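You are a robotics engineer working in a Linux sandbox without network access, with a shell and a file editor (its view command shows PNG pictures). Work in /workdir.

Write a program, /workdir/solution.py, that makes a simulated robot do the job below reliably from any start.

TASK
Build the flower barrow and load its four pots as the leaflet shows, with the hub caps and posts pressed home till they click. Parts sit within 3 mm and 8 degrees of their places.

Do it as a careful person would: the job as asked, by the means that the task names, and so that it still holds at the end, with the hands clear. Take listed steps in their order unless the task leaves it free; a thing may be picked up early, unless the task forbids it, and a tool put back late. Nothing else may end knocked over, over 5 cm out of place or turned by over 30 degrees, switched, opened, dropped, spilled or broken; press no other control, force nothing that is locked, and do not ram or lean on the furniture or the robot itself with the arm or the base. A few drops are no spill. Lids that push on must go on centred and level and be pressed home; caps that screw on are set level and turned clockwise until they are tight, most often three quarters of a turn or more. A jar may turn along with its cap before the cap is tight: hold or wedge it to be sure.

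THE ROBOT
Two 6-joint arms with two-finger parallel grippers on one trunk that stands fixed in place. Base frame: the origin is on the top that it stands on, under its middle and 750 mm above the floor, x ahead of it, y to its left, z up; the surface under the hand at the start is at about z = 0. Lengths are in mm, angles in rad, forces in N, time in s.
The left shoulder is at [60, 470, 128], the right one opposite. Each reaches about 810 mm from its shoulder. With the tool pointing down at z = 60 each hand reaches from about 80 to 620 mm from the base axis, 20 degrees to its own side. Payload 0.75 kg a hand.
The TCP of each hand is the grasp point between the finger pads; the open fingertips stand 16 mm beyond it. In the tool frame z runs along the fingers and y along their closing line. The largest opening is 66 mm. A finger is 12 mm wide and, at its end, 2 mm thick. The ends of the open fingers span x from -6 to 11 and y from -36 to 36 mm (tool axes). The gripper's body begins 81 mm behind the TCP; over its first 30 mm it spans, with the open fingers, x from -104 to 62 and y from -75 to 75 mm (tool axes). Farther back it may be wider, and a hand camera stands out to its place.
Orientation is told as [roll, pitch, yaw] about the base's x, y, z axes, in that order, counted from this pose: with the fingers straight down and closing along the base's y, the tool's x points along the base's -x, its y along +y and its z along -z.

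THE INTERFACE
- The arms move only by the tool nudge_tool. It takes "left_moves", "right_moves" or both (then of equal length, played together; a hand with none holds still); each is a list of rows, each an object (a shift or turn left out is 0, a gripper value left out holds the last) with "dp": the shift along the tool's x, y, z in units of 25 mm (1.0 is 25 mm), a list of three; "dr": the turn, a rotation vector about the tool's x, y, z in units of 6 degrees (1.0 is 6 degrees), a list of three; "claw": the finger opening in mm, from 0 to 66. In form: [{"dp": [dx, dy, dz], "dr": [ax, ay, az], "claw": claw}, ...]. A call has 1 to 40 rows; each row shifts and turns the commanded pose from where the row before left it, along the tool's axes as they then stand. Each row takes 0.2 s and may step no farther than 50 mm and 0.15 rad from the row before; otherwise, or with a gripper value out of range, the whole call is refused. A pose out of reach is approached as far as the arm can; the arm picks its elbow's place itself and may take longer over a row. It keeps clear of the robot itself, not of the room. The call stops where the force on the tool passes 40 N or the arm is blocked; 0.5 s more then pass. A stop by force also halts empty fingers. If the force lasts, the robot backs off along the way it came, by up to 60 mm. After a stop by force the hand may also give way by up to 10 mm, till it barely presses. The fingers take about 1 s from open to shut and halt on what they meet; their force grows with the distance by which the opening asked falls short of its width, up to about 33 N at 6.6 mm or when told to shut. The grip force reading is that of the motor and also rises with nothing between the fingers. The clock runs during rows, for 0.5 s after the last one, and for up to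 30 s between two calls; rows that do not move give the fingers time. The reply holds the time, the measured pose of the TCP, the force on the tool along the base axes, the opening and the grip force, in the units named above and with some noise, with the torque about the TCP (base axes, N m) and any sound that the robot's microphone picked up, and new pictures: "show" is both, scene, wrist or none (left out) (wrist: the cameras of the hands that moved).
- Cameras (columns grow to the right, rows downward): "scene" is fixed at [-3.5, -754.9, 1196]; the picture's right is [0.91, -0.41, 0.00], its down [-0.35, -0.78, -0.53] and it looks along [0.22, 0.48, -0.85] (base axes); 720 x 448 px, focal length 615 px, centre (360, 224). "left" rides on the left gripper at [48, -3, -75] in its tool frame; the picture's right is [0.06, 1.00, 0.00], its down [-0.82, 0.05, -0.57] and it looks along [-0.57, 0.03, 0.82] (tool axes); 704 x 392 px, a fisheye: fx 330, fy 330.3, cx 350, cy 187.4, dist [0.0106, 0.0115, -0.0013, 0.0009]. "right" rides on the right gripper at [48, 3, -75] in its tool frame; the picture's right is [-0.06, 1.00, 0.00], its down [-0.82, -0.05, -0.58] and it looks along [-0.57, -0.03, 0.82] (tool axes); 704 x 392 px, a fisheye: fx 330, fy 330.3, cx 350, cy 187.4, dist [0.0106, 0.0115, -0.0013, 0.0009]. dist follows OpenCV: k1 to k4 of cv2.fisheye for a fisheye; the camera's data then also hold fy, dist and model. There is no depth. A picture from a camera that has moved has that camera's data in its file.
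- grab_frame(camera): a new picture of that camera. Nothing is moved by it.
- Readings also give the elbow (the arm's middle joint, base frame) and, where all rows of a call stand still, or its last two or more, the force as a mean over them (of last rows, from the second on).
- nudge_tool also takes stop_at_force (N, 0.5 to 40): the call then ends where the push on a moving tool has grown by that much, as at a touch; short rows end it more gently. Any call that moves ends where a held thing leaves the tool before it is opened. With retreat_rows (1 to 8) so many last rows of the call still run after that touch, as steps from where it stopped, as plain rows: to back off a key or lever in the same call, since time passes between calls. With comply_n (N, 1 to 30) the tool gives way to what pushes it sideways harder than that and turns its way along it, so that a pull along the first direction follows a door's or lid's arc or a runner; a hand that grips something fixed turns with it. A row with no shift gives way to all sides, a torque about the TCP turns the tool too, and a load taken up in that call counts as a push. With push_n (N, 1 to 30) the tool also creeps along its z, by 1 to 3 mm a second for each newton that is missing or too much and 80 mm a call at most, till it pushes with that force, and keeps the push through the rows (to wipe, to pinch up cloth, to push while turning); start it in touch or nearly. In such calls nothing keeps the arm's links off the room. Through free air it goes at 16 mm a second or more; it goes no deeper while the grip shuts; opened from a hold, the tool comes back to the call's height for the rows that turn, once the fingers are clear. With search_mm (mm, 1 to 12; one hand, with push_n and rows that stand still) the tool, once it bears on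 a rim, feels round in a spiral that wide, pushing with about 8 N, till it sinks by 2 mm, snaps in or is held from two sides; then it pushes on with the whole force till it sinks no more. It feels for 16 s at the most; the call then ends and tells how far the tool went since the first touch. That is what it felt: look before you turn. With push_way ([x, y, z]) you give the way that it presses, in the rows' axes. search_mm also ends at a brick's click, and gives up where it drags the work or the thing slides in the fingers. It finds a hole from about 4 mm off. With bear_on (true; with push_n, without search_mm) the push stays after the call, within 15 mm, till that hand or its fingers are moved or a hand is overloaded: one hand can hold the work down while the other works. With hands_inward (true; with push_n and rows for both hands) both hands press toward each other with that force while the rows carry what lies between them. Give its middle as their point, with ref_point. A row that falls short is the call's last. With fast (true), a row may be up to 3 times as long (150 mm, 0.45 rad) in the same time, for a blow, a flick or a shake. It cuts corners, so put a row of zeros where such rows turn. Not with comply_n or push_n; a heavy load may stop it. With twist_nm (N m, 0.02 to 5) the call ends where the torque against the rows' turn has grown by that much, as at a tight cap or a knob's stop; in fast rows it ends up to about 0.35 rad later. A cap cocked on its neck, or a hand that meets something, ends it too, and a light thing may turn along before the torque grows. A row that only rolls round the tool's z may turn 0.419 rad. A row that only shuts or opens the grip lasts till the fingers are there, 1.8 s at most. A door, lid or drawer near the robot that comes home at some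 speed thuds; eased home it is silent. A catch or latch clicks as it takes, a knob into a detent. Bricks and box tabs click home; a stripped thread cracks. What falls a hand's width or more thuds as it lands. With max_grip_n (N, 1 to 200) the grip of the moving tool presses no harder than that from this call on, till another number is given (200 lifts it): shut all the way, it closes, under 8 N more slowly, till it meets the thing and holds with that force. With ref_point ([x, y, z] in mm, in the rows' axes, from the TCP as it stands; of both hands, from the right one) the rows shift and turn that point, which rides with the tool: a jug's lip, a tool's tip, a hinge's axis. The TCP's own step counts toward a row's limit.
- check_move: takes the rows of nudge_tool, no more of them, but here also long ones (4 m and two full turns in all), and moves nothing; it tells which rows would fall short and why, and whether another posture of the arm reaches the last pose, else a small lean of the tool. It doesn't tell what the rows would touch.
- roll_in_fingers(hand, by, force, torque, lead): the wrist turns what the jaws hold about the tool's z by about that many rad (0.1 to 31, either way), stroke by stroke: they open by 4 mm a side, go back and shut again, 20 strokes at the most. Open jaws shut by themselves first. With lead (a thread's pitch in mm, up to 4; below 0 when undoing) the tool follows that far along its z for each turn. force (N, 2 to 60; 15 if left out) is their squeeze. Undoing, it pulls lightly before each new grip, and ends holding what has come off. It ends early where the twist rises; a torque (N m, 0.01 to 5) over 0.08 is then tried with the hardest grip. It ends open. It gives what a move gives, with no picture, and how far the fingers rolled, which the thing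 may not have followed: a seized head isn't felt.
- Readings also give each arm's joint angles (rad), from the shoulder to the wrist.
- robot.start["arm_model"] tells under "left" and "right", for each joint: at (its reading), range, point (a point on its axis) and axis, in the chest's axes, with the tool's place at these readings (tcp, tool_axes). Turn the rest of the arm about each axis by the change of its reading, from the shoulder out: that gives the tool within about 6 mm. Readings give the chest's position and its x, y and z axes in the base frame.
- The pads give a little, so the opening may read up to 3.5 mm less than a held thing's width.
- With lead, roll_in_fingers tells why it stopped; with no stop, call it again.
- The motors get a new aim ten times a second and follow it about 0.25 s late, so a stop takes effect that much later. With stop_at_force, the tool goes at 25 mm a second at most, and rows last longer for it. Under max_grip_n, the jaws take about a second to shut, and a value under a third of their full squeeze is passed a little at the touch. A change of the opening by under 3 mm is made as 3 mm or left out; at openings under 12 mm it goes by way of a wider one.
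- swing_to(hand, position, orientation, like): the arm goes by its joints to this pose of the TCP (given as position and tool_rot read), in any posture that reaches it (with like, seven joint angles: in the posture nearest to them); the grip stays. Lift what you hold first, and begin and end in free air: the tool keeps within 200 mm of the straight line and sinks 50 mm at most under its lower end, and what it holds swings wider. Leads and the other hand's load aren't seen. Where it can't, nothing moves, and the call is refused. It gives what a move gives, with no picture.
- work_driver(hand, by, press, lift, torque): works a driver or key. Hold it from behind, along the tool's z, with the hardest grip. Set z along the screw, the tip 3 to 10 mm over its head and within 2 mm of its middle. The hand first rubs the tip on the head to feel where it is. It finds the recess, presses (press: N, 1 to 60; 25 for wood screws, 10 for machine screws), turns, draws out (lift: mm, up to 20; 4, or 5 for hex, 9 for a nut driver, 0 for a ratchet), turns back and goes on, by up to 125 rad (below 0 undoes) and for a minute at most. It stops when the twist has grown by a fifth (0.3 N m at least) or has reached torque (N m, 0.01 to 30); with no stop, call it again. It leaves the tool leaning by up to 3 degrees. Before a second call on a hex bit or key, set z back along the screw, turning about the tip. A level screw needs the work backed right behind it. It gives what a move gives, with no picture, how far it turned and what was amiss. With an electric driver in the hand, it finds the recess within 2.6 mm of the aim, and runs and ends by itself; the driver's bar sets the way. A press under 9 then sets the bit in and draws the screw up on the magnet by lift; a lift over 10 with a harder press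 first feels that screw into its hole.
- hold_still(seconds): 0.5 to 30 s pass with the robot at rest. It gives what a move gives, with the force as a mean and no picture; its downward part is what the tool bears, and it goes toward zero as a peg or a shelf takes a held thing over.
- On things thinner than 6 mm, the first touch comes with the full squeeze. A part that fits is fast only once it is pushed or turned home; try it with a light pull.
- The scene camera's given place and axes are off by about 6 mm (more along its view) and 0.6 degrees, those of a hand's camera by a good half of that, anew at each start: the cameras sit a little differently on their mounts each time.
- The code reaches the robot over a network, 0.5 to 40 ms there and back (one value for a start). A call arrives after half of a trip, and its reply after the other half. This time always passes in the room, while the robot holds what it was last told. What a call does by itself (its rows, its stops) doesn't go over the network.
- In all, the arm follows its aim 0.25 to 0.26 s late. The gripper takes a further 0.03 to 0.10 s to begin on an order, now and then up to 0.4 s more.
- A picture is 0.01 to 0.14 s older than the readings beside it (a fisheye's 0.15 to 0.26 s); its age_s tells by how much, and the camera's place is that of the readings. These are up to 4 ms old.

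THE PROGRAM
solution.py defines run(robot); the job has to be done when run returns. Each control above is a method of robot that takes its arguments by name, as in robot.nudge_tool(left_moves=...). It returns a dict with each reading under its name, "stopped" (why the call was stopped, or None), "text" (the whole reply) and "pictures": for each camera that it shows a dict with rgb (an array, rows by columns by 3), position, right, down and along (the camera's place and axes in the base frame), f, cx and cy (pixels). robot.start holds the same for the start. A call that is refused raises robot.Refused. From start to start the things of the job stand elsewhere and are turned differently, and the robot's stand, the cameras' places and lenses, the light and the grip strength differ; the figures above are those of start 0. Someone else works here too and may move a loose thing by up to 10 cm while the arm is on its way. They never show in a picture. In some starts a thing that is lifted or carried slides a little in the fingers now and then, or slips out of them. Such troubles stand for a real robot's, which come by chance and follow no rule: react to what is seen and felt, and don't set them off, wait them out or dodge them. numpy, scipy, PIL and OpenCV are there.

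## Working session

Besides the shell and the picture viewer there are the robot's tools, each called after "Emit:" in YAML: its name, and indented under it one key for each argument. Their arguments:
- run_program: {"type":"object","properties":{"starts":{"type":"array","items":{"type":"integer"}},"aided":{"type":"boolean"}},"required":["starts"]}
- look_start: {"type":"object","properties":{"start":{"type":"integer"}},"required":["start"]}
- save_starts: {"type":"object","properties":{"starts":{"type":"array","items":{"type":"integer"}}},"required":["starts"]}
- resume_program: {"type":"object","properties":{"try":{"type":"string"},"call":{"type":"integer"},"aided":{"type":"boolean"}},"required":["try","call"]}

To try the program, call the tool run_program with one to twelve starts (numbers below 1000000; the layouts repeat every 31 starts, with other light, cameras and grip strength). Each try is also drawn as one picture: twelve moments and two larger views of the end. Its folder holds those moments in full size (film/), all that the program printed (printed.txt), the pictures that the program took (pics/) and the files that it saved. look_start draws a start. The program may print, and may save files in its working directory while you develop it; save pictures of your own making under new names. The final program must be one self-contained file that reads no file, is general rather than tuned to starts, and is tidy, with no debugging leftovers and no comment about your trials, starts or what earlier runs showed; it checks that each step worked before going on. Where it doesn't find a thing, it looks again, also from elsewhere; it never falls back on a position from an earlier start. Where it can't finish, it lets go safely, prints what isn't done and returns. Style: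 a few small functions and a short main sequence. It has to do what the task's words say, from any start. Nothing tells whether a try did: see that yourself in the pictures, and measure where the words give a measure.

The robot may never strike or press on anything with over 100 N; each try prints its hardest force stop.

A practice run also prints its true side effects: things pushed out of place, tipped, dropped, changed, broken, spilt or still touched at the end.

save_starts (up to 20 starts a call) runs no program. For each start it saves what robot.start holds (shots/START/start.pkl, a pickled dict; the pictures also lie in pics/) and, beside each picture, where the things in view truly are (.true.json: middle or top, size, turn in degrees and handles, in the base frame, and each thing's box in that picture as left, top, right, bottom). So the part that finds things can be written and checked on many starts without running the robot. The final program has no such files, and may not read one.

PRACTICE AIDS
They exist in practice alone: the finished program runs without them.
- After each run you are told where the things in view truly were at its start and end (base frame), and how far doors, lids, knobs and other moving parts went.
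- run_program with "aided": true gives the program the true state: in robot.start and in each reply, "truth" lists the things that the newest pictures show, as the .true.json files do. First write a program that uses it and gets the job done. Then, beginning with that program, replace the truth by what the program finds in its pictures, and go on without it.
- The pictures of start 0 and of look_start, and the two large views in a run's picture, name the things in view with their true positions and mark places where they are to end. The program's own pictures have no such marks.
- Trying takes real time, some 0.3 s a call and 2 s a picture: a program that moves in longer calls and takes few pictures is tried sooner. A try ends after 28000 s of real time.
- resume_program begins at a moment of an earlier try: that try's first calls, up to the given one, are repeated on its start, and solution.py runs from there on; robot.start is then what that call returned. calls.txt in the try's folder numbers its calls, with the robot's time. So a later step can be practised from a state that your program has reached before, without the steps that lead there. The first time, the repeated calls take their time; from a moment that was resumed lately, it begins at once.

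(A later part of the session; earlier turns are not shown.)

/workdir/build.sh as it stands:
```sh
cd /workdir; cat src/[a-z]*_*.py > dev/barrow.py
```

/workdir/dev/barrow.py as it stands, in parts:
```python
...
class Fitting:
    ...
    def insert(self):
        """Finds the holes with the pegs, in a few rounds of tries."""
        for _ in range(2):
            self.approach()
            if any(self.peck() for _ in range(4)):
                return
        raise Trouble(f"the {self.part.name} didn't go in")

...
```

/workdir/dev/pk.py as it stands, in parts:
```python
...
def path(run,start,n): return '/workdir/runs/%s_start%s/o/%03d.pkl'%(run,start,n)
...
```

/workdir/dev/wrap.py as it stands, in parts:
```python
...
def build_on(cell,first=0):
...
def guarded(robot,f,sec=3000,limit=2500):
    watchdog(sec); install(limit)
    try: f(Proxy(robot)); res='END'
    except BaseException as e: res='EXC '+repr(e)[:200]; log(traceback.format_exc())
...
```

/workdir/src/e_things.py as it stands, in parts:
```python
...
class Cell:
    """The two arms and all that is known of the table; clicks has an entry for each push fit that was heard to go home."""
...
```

```bash
cd /workdir; cat solution.py; sh build.sh; wc -l src/*.py dev/barrow.py; cat dev/wrap.py
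```

```text
import sys; sys.path.insert(0,'/workdir/dev')
import wrap, barrow as B, res, numpy as np, cv2
from barrow import *
def builtin(arm,force,n=8,**k):
    way=unit(force)@arm.aim[:3,:3]; t=wrap.S.t
    o=arm.robot.nudge_tool(**{arm.name+'_moves':[{}]*n},push_n=float(norm(force)),push_way=way.tolist(),**k)
    for a in arm,arm.mate: a.read(o)
    ex=[l[:330] for l in o['text'].split('\n') if not l.startswith(('left','right','t:','chest'))]
    print('  dt %.1f'%(o['t']-t),'F',o[arm.name+'_force'],o['stopped'],ex)
def main(robot):
    cell=res.resume(robot,'/workdir/runs/012_start33/o/068.pkl'); L,R=cell.left,cell.right
    job=JOBS[2]; f=Fitting(cell,R,job); f.look(); way=f.inward*[1,1,0]
    builtin(L,-24*Z,15,bear_on=True); f.look(LOOSE,10)
    R.send([shift(*way*-14)@R.aim])
    for aside in ((0,0),(2,0),(0,-2),(-2,1),(0,2.5),(3,-2)):
        R.slide(f.tool(19,aside)); R.slide(f.tool(15,aside)); f.look(LOOSE); R.settle(f.tool(10.5,aside),.9,3,f.pegs,f.inward)
        print(aside,'from',f.offsets()[0])
        builtin(R,10*way,2,search_mm=4); a=f.offsets()[0]; f.look(LOOSE); print('   ->',a,f.offsets()[0])
        try:
            down,up=R.slack(R.joints); p=R.pose; keep=R.told; R.told=R.forward(R.raw+(down+up)/2); R.anchor()
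            print('   anchored: moved',apply(R.pose,PINCH)-apply(p,PINCH),'F',wrap.force(R),'t',wrap.S.t)
        except Trouble as e: print(e); break
def run(robot): wrap.guarded(robot,main,900,150)
   106 src/a_geometry.py
   209 src/b_shapes.py
   144 src/c_vision.py
   234 src/d_arm.py
   266 src/e_things.py
   138 src/fa_seeing.py
   196 src/fb_finding.py
   287 src/g_skills.py
   265 src/h_plans.py
   111 src/i_main.py
  1956 dev/barrow.py
  3912 total
"""dev harness: tracing, overlays, truth comparison, state dumps"""
import os; os.environ['OMP_NUM_THREADS']='1'; os.environ['OPENBLAS_NUM_THREADS']='1'
import sys,time,pickle,traceback,json,numpy as np,cv2
import barrow as B
from base import watchdog
np.set_printoptions(precision=1,suppress=True,linewidth=200)
class S: calls=0; t=0; depth=0; truth=[]; n=0; cell=None; f=None; t0=time.time(); view=None; last={}; quiet=0; troubles=[]; failed=[]; done=[]; pecks=[]
def log(*a):
    if S.f is None: S.f=open('log.txt','a'); os.makedirs('o',exist_ok=True)
    print('%4d %6.1f '%(S.calls,S.t)+'  '*S.depth+' '.join(str(x) for x in a),file=S.f,flush=True)
class Proxy:
    def __init__(s,r): s.r=r; s.start=r.start; s.Refused=r.Refused
    def __getattr__(s,n):
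        if n.startswith('__') or n=='r': raise AttributeError(n)
        f=getattr(s.r,n)
        def call(**k):
            if S.calls>S.limit: raise KeyboardInterrupt('call limit')
            o=f(**k); S.calls+=1; S.t=o.get('t',S.t); S.last=o
            if o.get('pictures'): S.truth=o.get('truth') or []
            extra=[l for l in o['text'].split('\n') if not l.startswith(('left_','right_','t:','chest','left joints','right joints'))]
            if o.get('stopped') or any(w in o['text'].lower() for w in ('click','sound','thud','short','heard')): log('!!',o.get('stopped'),'|'.join(extra)[:400])
            return o
        return call
    def __getstate__(s): return {}
CENTRE={id(B.BODY):((21,0,27),'barrow body'),id(B.BLOCK):((0,0,10),'drilled block'),id(B.WHEEL):((0,0,0),'pink wheel'),id(B.CAP):((0,0,8),'hub cap'),id(B.LEAFLET):((96,0,132),'leaflet'),
 id(B.RAIL):((0,0,8.2),'picket rail'),id(B.POST):((0,0,54),'awning post'),id(B.AWNING):((0,0,11.5),'striped awning'),id(B.SIGN):((0,0,7.5),'shop sign')}
for n,k in B.POTS.items(): CENTRE[id(k)]=((0,0,25),n.replace(' ',' flower '))
def true_of(t):
    if id(t.kind) not in CENTRE: return None
    c,n=CENTRE[id(t.kind)]; p=B.apply(t.pose,c); c=[x for x in S.truth if n in x['name']]
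    if not c: return None
    x=min(c,key=lambda x:B.norm(np.array(x['centre'])-p)); return p,x
def cmp(t):
    r=true_of(t)
    if r is None: return ''
    p,x=r; m=180 if t.kind is not B.BODY else 360
    return ' [est-true %s yaw %.1f tilt %.1f/%s]'%(p-x['centre'],(np.degrees(B.heading(t.pose))-x['yaw']-90*(t.kind is B.LEAFLET)+m/2)%m-m/2,np.degrees(np.arccos(np.clip(t.pose[2,2],-1,1))),x.get('tilt'))
def six(P): v=B.untwist(P); return np.r_[v[:3],np.degrees(v[3:])]
def nm(a):
    if isinstance(a,(B.Thing,B.Arm,B.Job)): return a.name
    if isinstance(a,np.ndarray) and a.shape==(4,4): return str(a[:3,3])
    if isinstance(a,(int,float,str)): return str(a)[:12]
    if isinstance(a,list) and a and isinstance(a[0],B.Thing): return ','.join(t.name for t in a)
    return ''
def trace(name,after=None,owner=B):
    if not hasattr(owner,name): return
    f=getattr(owner,name)
    def g(*a,**k):
        log(name,*[x for x in map(nm,a) if x]); S.depth+=1
        try:
            r=f(*a,**k)
            if after: after(r,*a)
            return r
        except B.Trouble as e:
            if not hasattr(e,'logged'): e.logged=1; log('TROUBLE',e); S.troubles.append('%d:%s'%(S.calls,str(e)[4:50]))
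            raise
        finally: S.depth-=1
    setattr(owner,name,g)
def draw(view,shape,pose,cover,col):
    if not hasattr(view,'img'): return
    try: e=B.Edges(view,shape,pose,cover)
    except Exception: return
    for p in e.pixels(pose): cv2.circle(view.img,(int((p[0]*2+.5)*8),int((p[1]*2+.5)*8)),8,col,-1,cv2.LINE_AA,3)
    cv2.imwrite('o/%03d.jpg'%view.n,view.img,[cv2.IMWRITE_JPEG_QUALITY,85])
def dumpcell():
    c=S.cell; pn=lambda p:getattr(p,'name',None)
    return dict(things=[(t.name,t.local,pn(t.parent)) for t in c.things],more=[(t.lost,[(pn(p),l) for p,l in t.homes]) for t in c.things],
        arms=[{k:v for k,v in a.__dict__.items() if k not in('robot','view','mate')} for a in c.arms],extra={k:v for k,v in c.__dict__.items() if k not in('things','arms','left','right','robot','done','handled')})
def kind_of(n): return B.POTS[n] if n in B.POTS else B.UNSEEN if n=='unknown' else getattr(B,[w for w in n.split() if isinstance(getattr(B,w.upper(),0),B.Kind)][0].upper())
def loadcell(c,d):
    c.things=[B.Thing(n,kind_of(n),L) for n,L,p in d['things']]
    P=lambda p:c.left if p=='left' else c.right if p=='right' else c[p] if p else None
    for t,(n,L,p) in zip(c.things,d['things']): t.parent=P(p)
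    for t,(lost,homes) in zip(c.things,d.get('more',[])): t.lost=lost; t.homes=[(P(p),l) for p,l in homes]
    for a,x in zip(c.arms,d['arms']): a.__dict__.update(x)
    c.__dict__.update(d.get('extra',{}))
    for a in c.arms: a.clicks=c.clicks
def force(arm): return np.array(S.last.get(arm.name+'_force',(0,0,0)))
def install(limit=2500):
    S.limit=limit
    _V=B.View.__init__
    def V(s,picture,*a): _V(s,picture,*a); s.picture=picture
    B.View.__init__=V
    _look=B.Arm.look
    def look(s,*a,**k):
        v=_look(s,*a,**k); S.n+=1; v.n=S.n; S.view=v; v.truth=S.truth
        v.img=cv2.resize(v.picture['rgb'][...,::-1],None,fx=2,fy=2,interpolation=cv2.INTER_CUBIC)
        log('LOOK #%d'%v.n,s.name); cv2.imwrite('o/%03d.jpg'%v.n,v.img,[cv2.IMWRITE_JPEG_QUALITY,85])
        pic=dict(v.picture); pic['rgb']=cv2.imencode('.png',pic['rgb'])[1]
        pickle.dump(dict(pic=pic,pose=v.pose,arm=s.name,cell=dumpcell(),truth=S.truth,call=S.calls),open('o/%03d.pkl'%v.n,'wb')); return v
    B.Arm.look=look
    _follow=B.Arm.follow
    def follow(s,path,*a,**k):
        try: return _follow(s,path,*a,**k)
        finally:
            g=getattr(s,'goal',None); G=g[0] if g else s.forward(path[-1]); log('move',s.name[0],len(path),'to',B.apply(G,B.PINCH),'err',B.apply(s.pose,B.PINCH)-B.apply(G,B.PINCH),'rot',six(B.inverse(G)@s.pose)[3:],'F',force(s),'w',s.width,'push %s'%g[1] if g else '')
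    B.Arm.follow=follow
    _claw=B.Arm.set_claw
    def claw(s,w,**k): _claw(s,w,**k); log('claw',s.name[0],w,'->',s.width,'F',force(s))
    B.Arm.set_claw=claw
    def sighted(f):
        def g(cell,view,thing,*a,**k):
            before=thing.pose; r=f(cell,view,thing,*a,**k)
            if S.quiet: return r
            P=S.fit.pose
            log(f.__name__,thing.name,'q %.2f n %d'%(S.fit.quality,S.fit.count),'moved',six(B.inverse(before)@P),cmp(B.Thing('',thing.kind,P)))
            draw(view,thing.kind.shape,P,cell.cover(view,[thing]),(0,255,255) if thing.parent in cell.arms else (0,0,255)); return r
        return g
    for n in ('search','sight_load'): setattr(B,n,sighted(getattr(B,n)))
    _bf=B.best_fit
    def bf(*a,**k): S.fit=_bf(*a,**k); return S.fit
    B.best_fit=bf
    _detect=B.detect
    def detect(cell,views,t):
        S.quiet=1
        try: q=_detect(cell,views,t)
        finally: S.quiet=0
        keep=S.truth; S.truth=[x for v in views for x in v.truth]
        log('detect',t.name,'q %.2f %s on %s'%(q,t.pose[:3,3],nm(t.parent)),cmp(t)); S.truth=keep; return q
    B.detect=detect
    def offs(s):
        if S.fitting and S.fitting.part.parent is s: log('   offsets',*S.fitting.offsets(),'mateF',force(s.mate))
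    _press=B.Arm.press
    def press(s,steps,*a):
        s.goal=steps[-1]
        try: _press(s,steps,*a)
        finally: s.goal=None
        offs(s)
    B.Arm.press=press; S.fitting=None
    _push=B.Arm.push
    def push(s,way,f,*a,**k):
        p=s.pose
        try: _push(s,way,f,*a,**k)
        finally: log('PUSH',s.name[0],f,'moved',B.apply(s.pose,B.PINCH)-B.apply(p,B.PINCH),'rot',six(B.inverse(p)@s.pose)[3:],'F',force(s)); offs(s)
    B.Arm.push=push
    _relax=B.Arm.relax
    def relax(s):
        p=s.pose; _relax(s); log('relax',s.name[0],'moved',B.apply(s.pose,B.PINCH)-B.apply(p,B.PINCH),'F',force(s),'REFUSED' if s.aim is s.told else '')
    B.Arm.relax=relax
    def after(n):
        def g(r,s,*a):
            S.fitting=s; log('->',n,r,'offsets',*s.offsets())
            if n=='peck': S.pecks.append(s.part.name[0].upper() if r else s.part.name[0])
        return g
    for n in ('peck','push_home','look','witness','approach','seated','back_out'): trace(n,after(n),B.Fitting)
    for n in TRACED: trace(n)
    trace('find',lambda r,cell,views,t:log('->','LOST' if t.lost else 'found',t.pose[:3,3],cmp(t)))
    trace('calibrate_mount',lambda r,arm:log('mount',six(B.inverse(B.Arm(arm.robot,arm.name,[]).mount)@arm.mount)))
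    trace('solve_offsets',lambda r,cell,*a:log('misfit %.1f'%r,cell.left.offsets*1000,cell.right.offsets*1000,cmp(cell['body'])))
    trace('do_job',lambda r,cell,j:S.done.append(j.name)); _job=B.do_job
    def job(cell,j,*a):
        pickle.dump(dict(cell=dumpcell(),call=S.calls),open('state_%d.pkl'%S.calls,'wb'))
        log('=== JOB',j.name,'real %.0fs cpu %.0fs'%(time.time()-S.t0,time.process_time())); return _job(cell,j,*a)
    B.do_job=job
    _cell=B.Cell.__init__
    def cell(s,r): _cell(s,r); S.cell=s
    B.Cell.__init__=cell
TRACED='calibrate_joints take_hold withdraw make_room make_way carry set_down steady survey recover hand_over look_at shed'.split()
def build_on(cell,first=0):
    """dev main: goes on after a job that fails"""
    if not first:
        B.get_ready(cell); B.persist(cell,lambda:B.make_room(cell,B.JOBS)); B.match_caps(cell)
    for job in B.JOBS[first:]:
        try: B.persist(cell,lambda:B.do_job(cell,job))
        except B.Trouble as e:
            S.failed.append(job.name); log('GIVE UP',job.name)
            if len(S.failed)>1: return
            B.draw_back(cell); B.empty_hands(cell); B.recover(cell)
        cell.clicks[:]=['x']*B.Fitting(cell,job).clicks; cell.done.append(job)
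        for a in cell.arms: a.shunned.clear()
def guarded(robot,f,sec=3000,limit=2500):
    watchdog(sec); install(limit)
    try: f(Proxy(robot)); res='END'
    except BaseException as e: res='EXC '+repr(e)[:200]; log(traceback.format_exc())
    print(res,'| jobs',len(S.done),'failed',S.failed,'calls',S.calls,'looks',S.n,'t %.0f real %.0f cpu %.0f'%(S.t,time.time()-S.t0,time.process_time()))
    print('pecks',''.join(S.pecks)); print('troubles',S.troubles[:12])
```

```bash
cd /workdir; cat > solution.py <<'E'
import sys; sys.path.insert(0,'/workdir/dev')
import wrap, barrow as B
def run(robot): wrap.guarded(robot, lambda r: wrap.build_on(B.Cell(r)), 420, 1800)
E
cat src/a_geometry.py src/d_arm.py
```

```text
"""Builds the flower barrow and loads its pots.

Every part has a model of its edges. A hand's camera fits these models to find
the parts, to see how one lies in the fingers and to check that it is seated.
Lengths are in mm; poses are 4 x 4 matrices.
"""
from contextlib import suppress
from copy import copy
from functools import cache
from itertools import islice, product
from math import acos, atan2, cos, hypot, pi, radians, sin

import cv2
import numpy as np
from scipy.optimize import least_squares
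from scipy.spatial import ConvexHull
from scipy.spatial.distance import cdist


class Trouble(Exception):
    """A step didn't work out, and may be tried again."""


class NoWay(Trouble):
    """An arm can't get past what is round it."""


def first(entry):
    return entry[0]


# ---------------------------------------------------------------- poses

def shift(x=0.0, y=0.0, z=0.0):
    return np.array([[1, 0, 0, x], [0, 1, 0, y], [0, 0, 1, z], [0, 0, 0, 1.0]])


def turn(axis, angle):
    pose, i, j = np.eye(4), *{"x": (1, 2), "y": (2, 0), "z": (0, 1)}[axis]
    pose[i, i] = pose[j, j] = cos(angle)
    pose[j, i], pose[i, j] = sin(angle), -sin(angle)
    return pose


def spin(axis, degrees):
    return turn(axis, radians(degrees))


def twist(six):
    """The pose of a shift and a rotation vector."""
    pose = shift(*six[:3])
    pose[:3, :3] = cv2.Rodrigues(np.array(six[3:], float))[0]
    return pose


def untwist(pose):
    rot = pose[:3, :3]
    axis = np.array([rot[2, 1] - rot[1, 2], rot[0, 2] - rot[2, 0], rot[1, 0] - rot[0, 1]]) / 2
    angle = atan2(norm(axis), (rot.trace() - 1) / 2)
    vector = axis * angle / (norm(axis) + 1e-12) if angle < 3 else cv2.Rodrigues(rot)[0].ravel()
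    return np.concatenate([pose[:3, 3], vector])


def inverse(pose):
    back = np.eye(4)
    back[:3, :3], back[:3, 3] = pose[:3, :3].T, -pose[:3, 3] @ pose[:3, :3]
    return back


def rigid(pose):
    """The pose without the distortion that rounding leaves in long products."""
    u, _, v = np.linalg.svd(pose[:3, :3])
    return np.block([[u @ v, pose[:3, 3:]], [0, 0, 0, 1]])


def apply(pose, points):
    return np.asarray(points, float) @ pose[:3, :3].T + pose[:3, 3]


def norm(vectors):
    return np.sqrt(np.einsum("...i,...i", vectors, vectors))


def unit(vectors):
    return vectors / (norm(vectors)[..., None] + 1e-12)


def apart(one, other):
    return norm(one[:3, 3] - other[:3, 3])


def heading(pose):
    return atan2(pose[1, 0], pose[0, 0])


def level(pose, height=0.0):
    """The pose as it would be, standing upright at this height."""
    return shift(pose[0, 3], pose[1, 3], height) @ turn("z", heading(pose))


def circle(centre, axis, radius, count):
    u = unit(np.cross(axis, [1, 0, 0] if abs(axis[0]) < 0.9 else [0, 1, 0]))
    angles = np.arange(count)[:, None] * 2 * pi / count
    return centre + radius * (u * np.cos(angles) + np.cross(axis, u) * np.sin(angles))


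# ---------------------------------------------------------------- the arms

DOWN = np.diag([-1.0, 1, -1, 1])
PINCH = np.array([3.5, 0, 11])
UPPER_ARM, CRANK, FOREARM, HAND, OPEN = 305.94, 0.1974, 300.0, 200.0, 66
LOWEST = np.array([-2.9, -1.7, 0.45, -2.9, 0.28, -2.95])
HIGHEST = np.array([2.9, 1.15, 3.0, 2.9, 2.12, 2.95])
STIFFNESS = np.array([300.0, 300, 300, 140, 140, 100])
HAND_BALLS = np.array(
    [(x, y, -93, 20) for x in (-12, 12) for y in np.linspace(-66, 66, 7)]
    + [(x, y, z, 20) for x, z in ((-96, -114), (-74, -126), (-46, -128)) for y in (-12, 12)]
    + [(51, 0, -86, 19), (32, 0, -92, 12), (-8, 0, -124, 36), (0, 0, -160, 42), (0, 0, -200, 48)], float)


def grip(pinch, tilt=0.0):
    """The tool's pose that pinches at this point along y; with a tilt it comes from -x, camera low."""
    return shift(*pinch) @ spin("y", -tilt) @ DOWN @ shift(*-PINCH)


@cache
def hand_balls(opening):
    """Balls (x, y, z, radius) that cover the hand with a little to spare."""
    balls = [HAND_BALLS]
    for side, depth in product(SIDES, (15.5, 10, 3, -6, -17, -30, -45, -62)):
        a, b, c, d = np.array(finger_section(depth, opening, side))
        corners = [a, b, c, d] + [(a + b) / 2, (c + d) / 2, (b + d) / 2] * (depth < 0)
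        balls.append(np.c_[corners, np.full(len(corners), 1.5 + (15.5 - depth) / 20)])
    return np.vstack(balls)


def move_balls(pose, balls):
    moved = balls.copy()
    moved[:, :3] = apply(pose, balls[:, :3])
    return moved


def comfort(joints):
    """How far the joints are from the ends of their useful ranges."""
    return -1.0 if joints is None else min((joints - LOWEST).min(), (HIGHEST - joints).min())


class Arm:
    """One arm. Its joints and pose are the true ones: the readings plus the calibrated offsets."""

    parent = None

    def __init__(self, robot, name, clicks):
        self.robot, self.name, self.side = robot, name, 1 if name == "right" else -1
        self.shoulder = np.array([60, -470 * self.side, 128.0])
        self.offsets, self.learnt = np.zeros(6), np.zeros((2, 6))
        self.mount = shift(48, 3 * self.side, -75) @ spin("z", 3.35 * self.side) @ spin("y", -35.06) @ spin("z", 90)
        self.mate = self.aim = self.wanted = self.view = None
        self.claw, self.clicks, self.shunned = OPEN, clicks, []
        self.read(robot.start)

    def links(self, joints):
        """The elbow's place and the tool's pose."""
        q = joints * [self.side, 1, 1, self.side, 1, self.side]
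        elbow = shift(*self.shoulder) @ turn("z", q[0]) @ turn("y", q[1]) @ shift(60, 0, 300)
        wrist = elbow @ turn("y", q[2]) @ shift(z=FOREARM) @ turn("z", q[3]) @ turn("y", q[4])
        return elbow[:3, 3], wrist @ turn("z", q[5]) @ shift(z=HAND)

    def forward(self, joints):
        return self.links(joints)[1]

    def backward(self, pose):
        """The joint angles for a tool pose, or None if it is too far."""
        x, y, z = pose[:3, 3] - HAND * pose[:3, 2] - self.shoulder
        far = hypot(x, y, z)
        if not 60 < far < UPPER_ARM + FOREARM - 0.5:
            return None
        waist = atan2(y, x)
        shoulder = atan2(hypot(x, y), z) - acos((UPPER_ARM ** 2 + far ** 2 - FOREARM ** 2) / (2 * UPPER_ARM * far)) - CRANK
        elbow = pi - acos((UPPER_ARM ** 2 + FOREARM ** 2 - far ** 2) / (2 * UPPER_ARM * FOREARM)) + CRANK
        rest = turn("y", -shoulder - elbow) @ turn("z", -waist) @ pose
        return np.array([self.side * waist, shoulder, elbow, self.side * atan2(rest[1, 2], rest[0, 2]),
                         acos(max(-1, min(1, rest[2, 2]))), self.side * atan2(rest[2, 1], -rest[2, 0])])

    def jacobian(self, joints):
        """The tool's shift and turn, in its own axes, for each joint's turn."""
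        back = inverse(self.forward(joints))
        return np.column_stack([untwist(back @ self.forward(joints + d)) * 1e4 for d in np.eye(6) * 1e-4])

    def balls(self, joints, hand):
        """Balls that cover the forearm and, given in the tool's axes, the hand and its load."""
        elbow, tool = self.links(joints)
        wrist = tool[:3, 3] - HAND * tool[:3, 2]
        forearm = wrist + np.outer(np.linspace(0.15, 1, 6), elbow - wrist)
        return np.vstack([move_balls(tool, hand), np.c_[forearm, [48, 42, 38, 38, 42, 55]]])

    def filled(self, tools, opening):
        """The balls that the arm fills at these tool poses."""
        return np.vstack([self.balls(self.backward(tool), hand_balls(min(OPEN, round(opening)))) for tool in tools])

    def read(self, reply):
        roll, pitch, yaw = reply[self.name + "_tool_rot"]
        self.told = shift(*reply[self.name + "_position"]) @ turn("z", yaw) @ turn("y", pitch) @ turn("x", roll) @ DOWN
        self.posture = list(reply[self.name + "_joint angles"])
        self.raw = np.delete(self.posture, 2)
        finer = self.backward(self.told)
        if finer is not None and abs(finer - self.raw).max() < 0.02:
            self.raw = finer
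        self.width = reply[self.name + "_grip_width"]

    def call(self, control, **arguments):
        """Calls the robot, and takes in the readings of both arms and what was heard."""
        try:
            reply = getattr(self.robot, control)(**arguments)
        except self.robot.Refused as refusal:
            raise Trouble(f"a move of the {self.name} arm was refused: {refusal}") from refusal
        heard = " ".join(line for line in reply["text"].splitlines() if "heard" in line)
        self.clicks += [self.name] * (heard.count("snap") + heard.count("click"))
        del self.clicks[:heard.count("pop")]
        fault = reply["stopped"] or "out of reach" in reply["text"] and "short of its goal"
        for arm in self, self.mate:
            arm.read(reply)
            arm.aim = None if fault else arm.aim
        if fault:
            raise Trouble(f"the {self.name} arm was {fault}")
        return reply

    @property
    def joints(self):
        return self.raw + self.offsets

    @property
    def pose(self):
        return self.forward(self.joints)

    def slack(self, joints):
        """How far the aim has to lead each joint against its friction, when it turns down and when up."""
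        elbow, tool = self.links(joints)
        load = 0.0083 * norm((elbow - self.shoulder)[:2]) + 0.0132 * norm((tool[:3, 3] - HAND * tool[:3, 2] - self.shoulder)[:2])
        return self.learnt + np.array([[-3, -12 - 4.2 * load, -14, -3, -4, -3], [3, -2, 2, 3, 3, 3]]) / 1000

    def relax(self):
        """Stops pressing and stays where it is, with an aim that is known."""
        self.aim, self.wanted = self.forward(self.raw + self.slack(self.joints).mean(0)), None
        rot = self.aim @ DOWN
        angles = [atan2(rot[2, 1], rot[2, 2]), atan2(-rot[2, 0], hypot(rot[0, 0], rot[1, 0])), heading(rot)]
        try:
            self.call("swing_to", hand=self.name, position=self.aim[:3, 3].tolist(), orientation=angles, like=self.posture)
        except Trouble:
            self.aim = self.told

    def send(self, aims, rest=2, **options):
        """Plays rows through these aims for the motors, then rests."""
        rows = []
        for aim in aims:
            step = untwist(inverse(self.aim) @ aim)
            count = int(max(norm(step[:3]) / 48, norm(step[3:]) / 0.145)) + 1
            for _ in range(count):
                rows.append({"dp": (step[:3] / count / 25).tolist(), "dr": (np.degrees(step[3:]) / count / 6).tolist()})
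                self.aim = self.aim @ twist(step / count)
                step[:3] = step[:3] @ twist(step / count)[:3, :3]
        rows += [{} for _ in range(rest)]
        for first in range(0, len(rows), 40):
            reply = self.call("nudge_tool", **{self.name + "_moves": rows[first:first + 40]}, **options)
        return reply

    def follow(self, path, free=True, **options):
        """Leads the joints through a path, making up for their friction; in free air it learns that friction."""
        if self.aim is None:
            self.relax()
        aims, before = [], self.joints if free or self.wanted is None else self.wanted
        for joints in path:
            down, up = self.slack(joints)
            way = np.clip((joints - before) / 0.0006, -1, 1)
            lead = (up + down) / 2 + way * (up - down) / 2 - self.offsets
            aims += [self.forward(before + lead)] * (not aims) + [self.forward(joints + lead)]
            before = joints
        self.wanted = None
        self.send(aims, **options)
        if free:
            lesson = np.clip(before - self.joints, -0.012, 0.012) * np.array([0.45 - 0.2 * way, 0.45 + 0.2 * way])
            self.learnt = np.clip(self.learnt + lesson, -0.025, 0.025)

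    def strained(self, pose, force, point=PINCH):
        """The joint angles to aim for so as to press with this force at a point of the tool."""
        joints, push = self.backward(pose), force @ pose[:3, :3]
        if comfort(joints) < -0.07:
            raise Trouble(f"the {self.name} arm can't reach its work")
        return joints + self.jacobian(joints).T @ np.concatenate([push, np.cross(point, push)]) / 1000 / STIFFNESS

    def press(self, steps, point=PINCH):
        """Goes through (pose, force) steps in touch with something."""
        path = [self.strained(pose, force, point) for pose, force in steps]
        self.follow(path, free=False)
        self.wanted = path[-1]

    def push(self, way, force, rows=10, **options):
        """Creeps along a direction till the tool pushes with this force."""
        self.aim = None
        self.send([], rows, push_n=force, push_way=(way @ self.told[:3, :3]).tolist(), **options)

    def line(self, goal, step=12.0):
        """The joints along the straight way to a pose."""
        start = self.pose
        change = untwist(inverse(start) @ goal)
        count = int(max(norm(change[:3]) / step, norm(change[3:]) / 0.08)) + 1
        path = [self.backward(start @ twist(change * (i + 1) / count)) for i in range(count)]
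        if min(map(comfort, path)) < -0.07 or abs(np.diff([self.joints] + path, axis=0)).max() > 0.5:
            raise Trouble(f"the {self.name} arm can't go straight to its goal")
        return path

    def slide(self, goal, step=12.0, **options):
        return self.follow(self.line(goal, step), **options)

    def settle(self, goal, tolerance, tries=3, points=(PINCH,), lax=np.zeros(3)):
        """Goes to a pose in free air and corrects till these points are near their places; along lax it matters less."""
        for _ in range(tries):
            errors = apply(self.pose, points) - apply(goal, points)
            if norm(errors - 0.6 * np.outer(errors @ lax, lax)).max() < tolerance:
                return
            self.slide(goal)

    def set_claw(self, opening):
        self.claw = opening
        self.call("nudge_tool", **{self.name + "_moves": [{"claw": float(opening)}, {}, {}]})

    def hand_shape(self, joints):
        """The hand and the forearm, as they block the other hand's sight."""
        shape = Shape().include(fingers_shape(self.width), self.forward(joints))
        for *centre, radius in self.balls(joints, HAND_BALLS):
            shape.solid(centre + radius * np.vstack([np.eye(3), -np.eye(3)]) * 1.3, DARK)
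        return shape

    def look(self):
        picture = self.send([], show="wrist")["pictures"][self.name]
        hands = self.mate.hand_shape(self.mate.joints).include(fingers_shape(self.width), self.pose)
        self.view = View(picture, self.pose @ self.mount, hands)
        return self.view
```

```bash
cd /workdir; cat src/g_skills.py src/i_main.py
```

```text
# ---------------------------------------------------------------- handling

def backed_off(tool, share=1.0):
    return shift(z=22 * share) @ tool @ shift(z=-28 * share)


def eyeing(tool):
    """The pose from which the camera sees what the fingers are to take."""
    return shift(z=20) @ tool @ shift(16, 0, -45)


def take_poses(tool):
    return [tool, backed_off(tool, 0.5), eyeing(tool)]


def put_poses(kind, place, hold):
    """The tool's poses with the part in its place, before it, and after letting go."""
    return [place @ hold, shift(z=40) @ place @ shift(z=kind.depth + 11) @ hold, backed_off(place @ hold)]


def ease(arm, room, poses, opening):
    """How well the hand can take these poses, by clearance, joint range and past troubles; below 0 it can't."""
    joints = [arm.backward(pose) for pose in poses] if poses[0][2, 2] < -0.4 else [None]
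    room_to_move = min(map(comfort, joints))
    if room_to_move < 0 or abs(np.diff(joints, axis=0)).max() > 0.7:
        return -1.0
    hand, gap = hand_balls(min(OPEN, round(opening))), 14.0
    for q in joints:
        balls = arm.balls(q, hand)
        gap = min(gap, room.gap(balls, fine=True, table=False))
        if gap < 0 or (balls[:, 2] < balls[:, 3] - 1).any():
            return -1.0
    troubles = sum(norm(joints[0] - other) < 0.5 for other in arm.shunned)
    return (gap + 30 * min(room_to_move, 0.45) - 4 * poses[0][2, 2]) * 0.7 ** troubles


def take_hold(cell, arm, part, hold, width):
    """Closes the fingers on a part, with the tool at this pose in the part's axes."""
    if arm.claw != OPEN:
        arm.set_claw(OPEN)
    part.ground()
    cell.handled = part
    cell.travel(arm, eyeing(part.pose @ hold))
    view = arm.look()
    carried = isinstance(part.parent, Thing) and sight(cell, view, part.parent, LOOSE, 10).good
    if not sight(cell, view, part, NUDGED if carried else LOOSE, 5 if carried else 10, alone=True).good:
        raise Trouble(f"the {part.name} isn't where it was")
    opening = min(OPEN, width + part.kind.play)
    if opening < OPEN:
        arm.set_claw(opening)
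    arm.settle(backed_off(part.pose @ hold, 0.45), 2, 2, lax=Z)
    arm.settle(part.pose @ hold, 1.6, 3)
    arm.set_claw(0)
    if not max(0.5, width - 5) < arm.width < width + 4:
        withdraw(arm, opening)
        raise Trouble(f"the fingers didn't close on the {part.name}")
    part.put(part.pose, arm)
    part.local = shift(y=-apply(part.local @ hold, PINCH)[1]) @ part.local


def lift(arm):
    arm.slide(shift(z=14) @ arm.pose, 4, free=False, rest=0)
    arm.slide(shift(z=25) @ arm.pose)


def withdraw(arm, opening):
    arm.set_claw(min(OPEN, opening))
    arm.slide(backed_off(arm.pose, 0.5), 6, free=False, rest=0)
    arm.slide(backed_off(arm.pose, 0.8))


def set_down(cell, arm, thing, spot):
    def tool(height):
        return shift(z=height) @ spot @ inverse(thing.local)

    cell.travel(arm, tool(22))
    sight_load(cell, arm.look(), thing)
    arm.settle(tool(6), 2.5, 2)
    arm.slide(tool(-1.5), 3, free=False)
    thing.put(shift(*(thing.pose - spot)[:2, 3]) @ spot, None)
    withdraw(arm, arm.width + 7)


def shed(cell, arm):
    """Lowers what a hand holds onto a free spot till it touches, and lets go; the thing then counts as lost."""
    thing, hand, room = cell.load(arm), cell.laden_hand(arm), Room(cell.standing())
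    tools = [shift(x, -y * arm.side, hand[:, 2].max() + 30) @ DOWN for x, y in product(range(200, 450, 40), range(100, 450, 40))]
    cell.travel(arm, max(tools, key=lambda tool: min(90, room.gap(move_balls(tool, hand), table=False)) - apart(tool, arm.pose) / 50))
    arm.push(-Z, 4, 14)
    arm.relax()
    thing.put(level(thing.pose), None)
    thing.lost = True
    withdraw(arm, OPEN)


def steady(cell, arm, hold, force):
    """Presses on the deck with shut fingertips, and keeps pressing."""
    body = cell["body"]
    if arm.claw != OPEN:
        arm.set_claw(OPEN)
    cell.travel(arm, backed_off(body.pose @ hold, 1.5))
    if not sight(cell, arm.look(), body, LOOSE, 15).good:
        raise Trouble("the body isn't where it was")
    arm.set_claw(0)
    arm.settle(shift(z=8) @ body.pose @ hold, 2.5, 2)
    arm.slide(body.pose @ hold, 3, free=False, rest=0)
    arm.push(-Z, force, 12, bear_on=True)


class Fitting:
    """A part on its way into its seat on a base."""

    def __init__(self, cell, job):
        self.cell, self.job, self.part, self.base = cell, job, cell[job.name], cell[job.base]
        self.kind, self.misses, self.witnessed = self.part.kind, [], False
        self.clicks = sum(cell[j.name].kind.snaps for j in JOBS[:JOBS.index(job) + 1])

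    @property
    def arm(self):
        return self.part.parent

    @property
    def place(self):
        return self.base.pose @ self.job.seat

    @property
    def inward(self):
        return -self.place[:3, 2]

    @property
    def pegs(self):
        return apply(self.part.local, self.kind.pegs)

    @property
    def clicked(self):
        """Whether all push fits up to this one have been heard to click home."""
        return len(self.cell.clicks) >= self.clicks

    def tool(self, out, aside=(0, 0), skew=0.0):
        """The tool's pose with the part so far out of its seat."""
        return self.place @ shift(*aside, out) @ spin("z", skew) @ inverse(self.part.local)

    def offsets(self):
        """Where the pegs are, in the seat's axes, from where they belong."""
        return apply(inverse(self.place) @ self.part.pose, self.kind.pegs) - self.kind.pegs

    def entered(self):
        offsets, upright = self.offsets(), -self.inward @ self.part.pose[:3, 2] > 0.95
        return upright and offsets[:, 2].max() < self.kind.depth - 3.5 and norm(offsets[:, :2]).max() < 4

    def lodged(self):
        """Tells whether the part, left to itself, has its pegs in their holes; it is then given the axes of its seat."""
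        if self.part.parent in self.cell.arms:
            return False
        self.part.local = self.part.local @ max(self.kind.spins, key=lambda s: (inverse(self.place) @ self.part.pose @ s).trace())
        if self.entered():
            self.part.put(self.part.pose, self.base)
        return self.entered()

    def look(self):
        """Corrects how the part lies in the fingers and where the base is."""
        view = self.arm.look()
        held = sight_load(self.cell, view, self.part, *[(0.1, 0.4, 0.1, 1.5, 0.1, 1), ()] * self.witnessed)
        base = sight(self.cell, view, self.base, NUDGED)
        if base.quality < 0.65:
            base = sight(self.cell, view, self.base, LOOSE, 16)
        if not (base.good or base.hidden):
            raise Trouble(f"the {self.base.name} isn't where it was")
        if held.quality < 0.3:
            raise Trouble(f"the {self.part.name} lies askew in the fingers")

    def witness(self):
        """Has the other hand look across the part, which its own camera sees end on."""
        cell, across = self.cell, self.arm.pose[:3, 1]
        view = look_at(cell, self.part, [self.arm.mate], (200, 320), lambda tool: abs(across @ (tool @ self.arm.mount)[:3, 2]))
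        fit = search(cell, view, self.base, ROUGH, 10)
        if fit.good:
            view.pose = self.base.pose @ inverse(fit.pose) @ view.pose
            self.witnessed = sight_load(cell, view, self.part, (5, 0.2, 2, 0.5, 4, 0.2), (4, 8)).good
        cell.park(self.arm.mate)

    def approach(self):
        """Brings the part near its seat, where the camera sees both."""
        toward = np.sign((self.arm.shoulder - self.place[:3, 3]) @ self.place[:3, 1])
        self.witnessed, self.misses = False, []
        self.cell.travel(self.arm, shift(z=32) @ self.tool(self.kind.depth + 11, (0, 75 * toward * (self.kind is AWNING))))
        view = self.arm.look()
        seen = sight_load(self.cell, view, self.part).good
        if not sight(self.cell, view, self.base, LOOSE, 16).good:
            raise Trouble(f"the {self.base.name} isn't where it was")
        if self.kind is AWNING:
            self.arm.slide(self.tool(self.kind.depth + 30))
        if self.kind in (RAIL, SIGN):
            self.witness()
        if not (seen or self.witnessed):
            raise Trouble(f"the {self.part.name} lies askew in the fingers")

    def doubt(self):
        """How far off the pegs may be across their holes: most of all along the camera's sight."""
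        ray = unit(apply(inverse(self.place), self.arm.view.pose[:3, 3]) - self.kind.pegs.mean(0))[:2]
        return 1.4 * np.eye(2) + np.outer(ray, ray)

    def likeliest(self):
        """Where the hole most likely is, given where the pegs have missed it."""
        grid = np.array(list(product(np.arange(-3.9, 4, 0.3), repeat=2)))
        odds = np.exp(-norm(grid @ np.linalg.inv(self.doubt())) ** 2 / 1.5)
        for miss in self.misses:
            odds *= 1 - 0.7 * np.exp(-norm(grid - miss) ** 2 / 1.5)
        return grid[odds.argmax()]

    def peck(self):
        """Sets the pegs on their holes, presses and wiggles; tells whether they went in."""
        arm, depth, aside = self.arm, self.kind.depth, self.likeliest()
        for out in (11, 7.5, 4.5):
            arm.slide(self.tool(depth + out, aside))
        self.look()
        arm.settle(self.tool(depth + 2.5, aside), 0.9, 4, self.pegs, self.inward)
        touch, push = self.tool(depth - 2, aside), self.job.touch * self.inward
        arm.press([(self.tool(depth + 0.5, aside), 0 * push)] + [(touch, k * push) for k in (0, 0.3, 0.6, 1)], self.pegs.mean(0))
        tried = self.offsets()[:, :2].mean(0)
        if self.offsets()[:, 2].max() > depth - 4:
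            skew = 1.2 * (len(self.kind.pegs) > 1)
            ring = [self.tool(depth - 2, aside + self.doubt() @ [cos(a), sin(a)], skew * sin(a * 1.5)) for a in np.arange(1, 13) * pi / 4]
            arm.press([(pose, push) for pose in ring + [touch]], self.pegs.mean(0))
        if self.kind.snaps and not self.entered():
            arm.push(self.inward, 7, 6, comply_n=2)
        self.look()
        if self.entered() or self.kind.snaps and self.clicked:
            return True
        self.misses.append(tried)
        self.back_out()
        return False

    def back_out(self):
        """Draws the part clear of its seat, if it is near."""
        offsets = self.offsets()
        if norm(offsets).min() < self.kind.depth + 12:
            self.arm.relax()
            self.arm.slide(shift(*self.inward * min(-2, offsets[:, 2].min() - self.kind.depth - 6)) @ self.arm.pose, 4, free=False)

    def insert(self):
        """Finds the holes with the pegs, in a few rounds of tries."""
        for _ in range(2):
            self.approach()
            if any(self.peck() for _ in range(4)):
                return
        raise Trouble(f"the {self.part.name} didn't go in")

    def push_home(self):
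        """Pushes the part in, ever harder, till it is home and the push fits have clicked."""
        for attempt in range(3):
            self.arm.push(self.inward, 18 + 5 * attempt if self.kind.snaps or not self.clicked else 4 + 3 * attempt, comply_n=2)
            self.look()
            if self.clicked and (self.kind.snaps or self.offsets()[:, 2].max() < 1.5):
                break

    def let_go(self):
        arm = self.arm
        arm.relax()
        self.part.homes.append((self.base, self.job.seat))
        self.part.put(self.part.pose, self.base)
        withdraw(arm, arm.width + 7)

    def fit(self, lodged):
        """Takes the held part home and lets go; after a trouble it leaves the part clear of its seat, or home."""
        try:
            if not lodged:
                self.insert()
            self.push_home()
        except Trouble:
            if not (self.kind.snaps and self.clicked):
                self.back_out()
                raise
        self.let_go()

    def seated(self, arm=None):
        """Looks whether the part sits in its place, first with this hand from where it is."""
        cell, part, kind = self.cell, self.part, self.kind
        for attempt in range(3):
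            view = arm.look() if arm and not attempt else look_at(cell, part, [arm] if arm else cell.arms)
            if sight(cell, view, self.base, LOOSE, 10).good and sight(cell, view, part, SEATED, 6, alone=True).good:
                if abs(self.offsets()).max() < 2.2 and -self.inward @ part.pose[:3, 2] > cos(radians(5)):
                    part.local = self.job.seat
                    return True
        return False


# ---------------------------------------------------------------- building

def do_job(cell, job):
    """Picks a part up, fits it while the other hand holds the barrow, and checks it."""
    fitting, part = Fitting(cell, job), cell[job.name]
    empty_hands(cell, part)
    if fitting.lodged() and fitting.clicked and fitting.seated():
        return
    lodged = fitting.lodged()
    way = plan_job(cell, job, lodged) or make_way(cell, job) or plan_job(cell, job, lodged := fitting.lodged())
    if way is None:
        raise Trouble(f"there is no way to fit the {job.name}")
    arm, helper = way.arm, way.arm.mate
    way.take(cell, part, lodged)
    if job.steady_at:
        if not lodged and clearance(helper.filled([cell["body"].pose @ way.steadying], OPEN), arm.filled([arm.pose], OPEN)) < 70:
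            cell.park(arm)
        steady(cell, helper, way.steadying, job.weight)
    fitting.base.ground()
    fitting.fit(lodged)
    if job.steady_at:
        helper.relax()
        withdraw(helper, 0)
    if not (fitting.seated(arm) and fitting.clicked):
        raise Trouble(f"the {job.name} isn't home")
    if job.steady_at:
        cell.park_both()


def draw_back(cell):
    """Raises the hands and parks them; a part that has left the fingers counts as lost."""
    for arm in cell.arms:
        load = cell.load(arm)
        arm.relax()
        if load:
            arm.set_claw(0)
        if load and arm.width < 0.5:
            load.put(level(load.pose), None)
            load.lost = True
        higher = arm.backward(backed_off(arm.pose))
        higher = higher if comfort(higher) > -0.05 else raised(arm, arm.joints, arm.pose[2, 3] + 45)
        if higher is not None and arm.pose[2, 3] < 250:
            arm.shunned.append(arm.joints)
            arm.follow(between(arm, [arm.joints, higher]), free=False)
        if not cell.load(arm):
            arm.set_claw(OPEN)
    cell.park_both()


def recover(cell):
    """After a trouble: draws the hands back, and finds the body and whatever else may have moved."""
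    draw_back(cell)
    for arm in cell.arms:
        if cell.load(arm) and sight_load(cell, arm.look(), cell.load(arm)).quality < 0.4:
            shed(cell, arm)
            cell.park(arm)
    doubtful = [cell["body"], cell.handled, cell.handled.root]
    survey(cell, [t for t in cell.standing() if t in doubtful or t.lost and t.pose[2, 3] > -500])


def persist(cell, step):
    """Does a step; after a trouble it recovers and tries again."""
    for attempt in range(7):
        try:
            if attempt:
                recover(cell)
            return step()
        except Trouble:
            if attempt == 6:
                raise


def get_ready(cell):
    """Calibrates the cameras and the joints, and finds everything on the table."""
    for arm in cell.arms:
        cell.park(arm)
        calibrate_mount(arm)
    survey(cell, [cell["body"]])
    persist(cell, lambda: calibrate_joints(cell))
    persist(cell, lambda: survey(cell, [cell[name] for name in ON_TABLE], 5))
    cell.things.remove(cell["unseen"])


def match_caps(cell):
    """Names the caps so that each lies toward the side of the barrow that it is for."""
    one, two = cell["cap 1"], cell["cap 2"]
    if (one.pose - two.pose)[:3, 3] @ cell["body"].pose[:3, 1] < 0:
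        one.name, two.name = two.name, one.name


def build(cell):
    get_ready(cell)
    persist(cell, lambda: make_room(cell, JOBS))
    match_caps(cell)
    for job in JOBS:
        persist(cell, lambda: do_job(cell, job))
        cell.done.append(job)
        del cell.clicks[Fitting(cell, job).clicks:]
        for arm in cell.arms:
            arm.shunned.clear()


def run(robot):
    cell = Cell(robot)
    try:
        build(cell)
    except Trouble as trouble:
        print(f"Gave up, as {trouble}. Not done: {', '.join(job.name for job in JOBS if job not in cell.done)}.")
    for step in draw_back, empty_hands, draw_back:
        with suppress(Trouble):
            step(cell)
```

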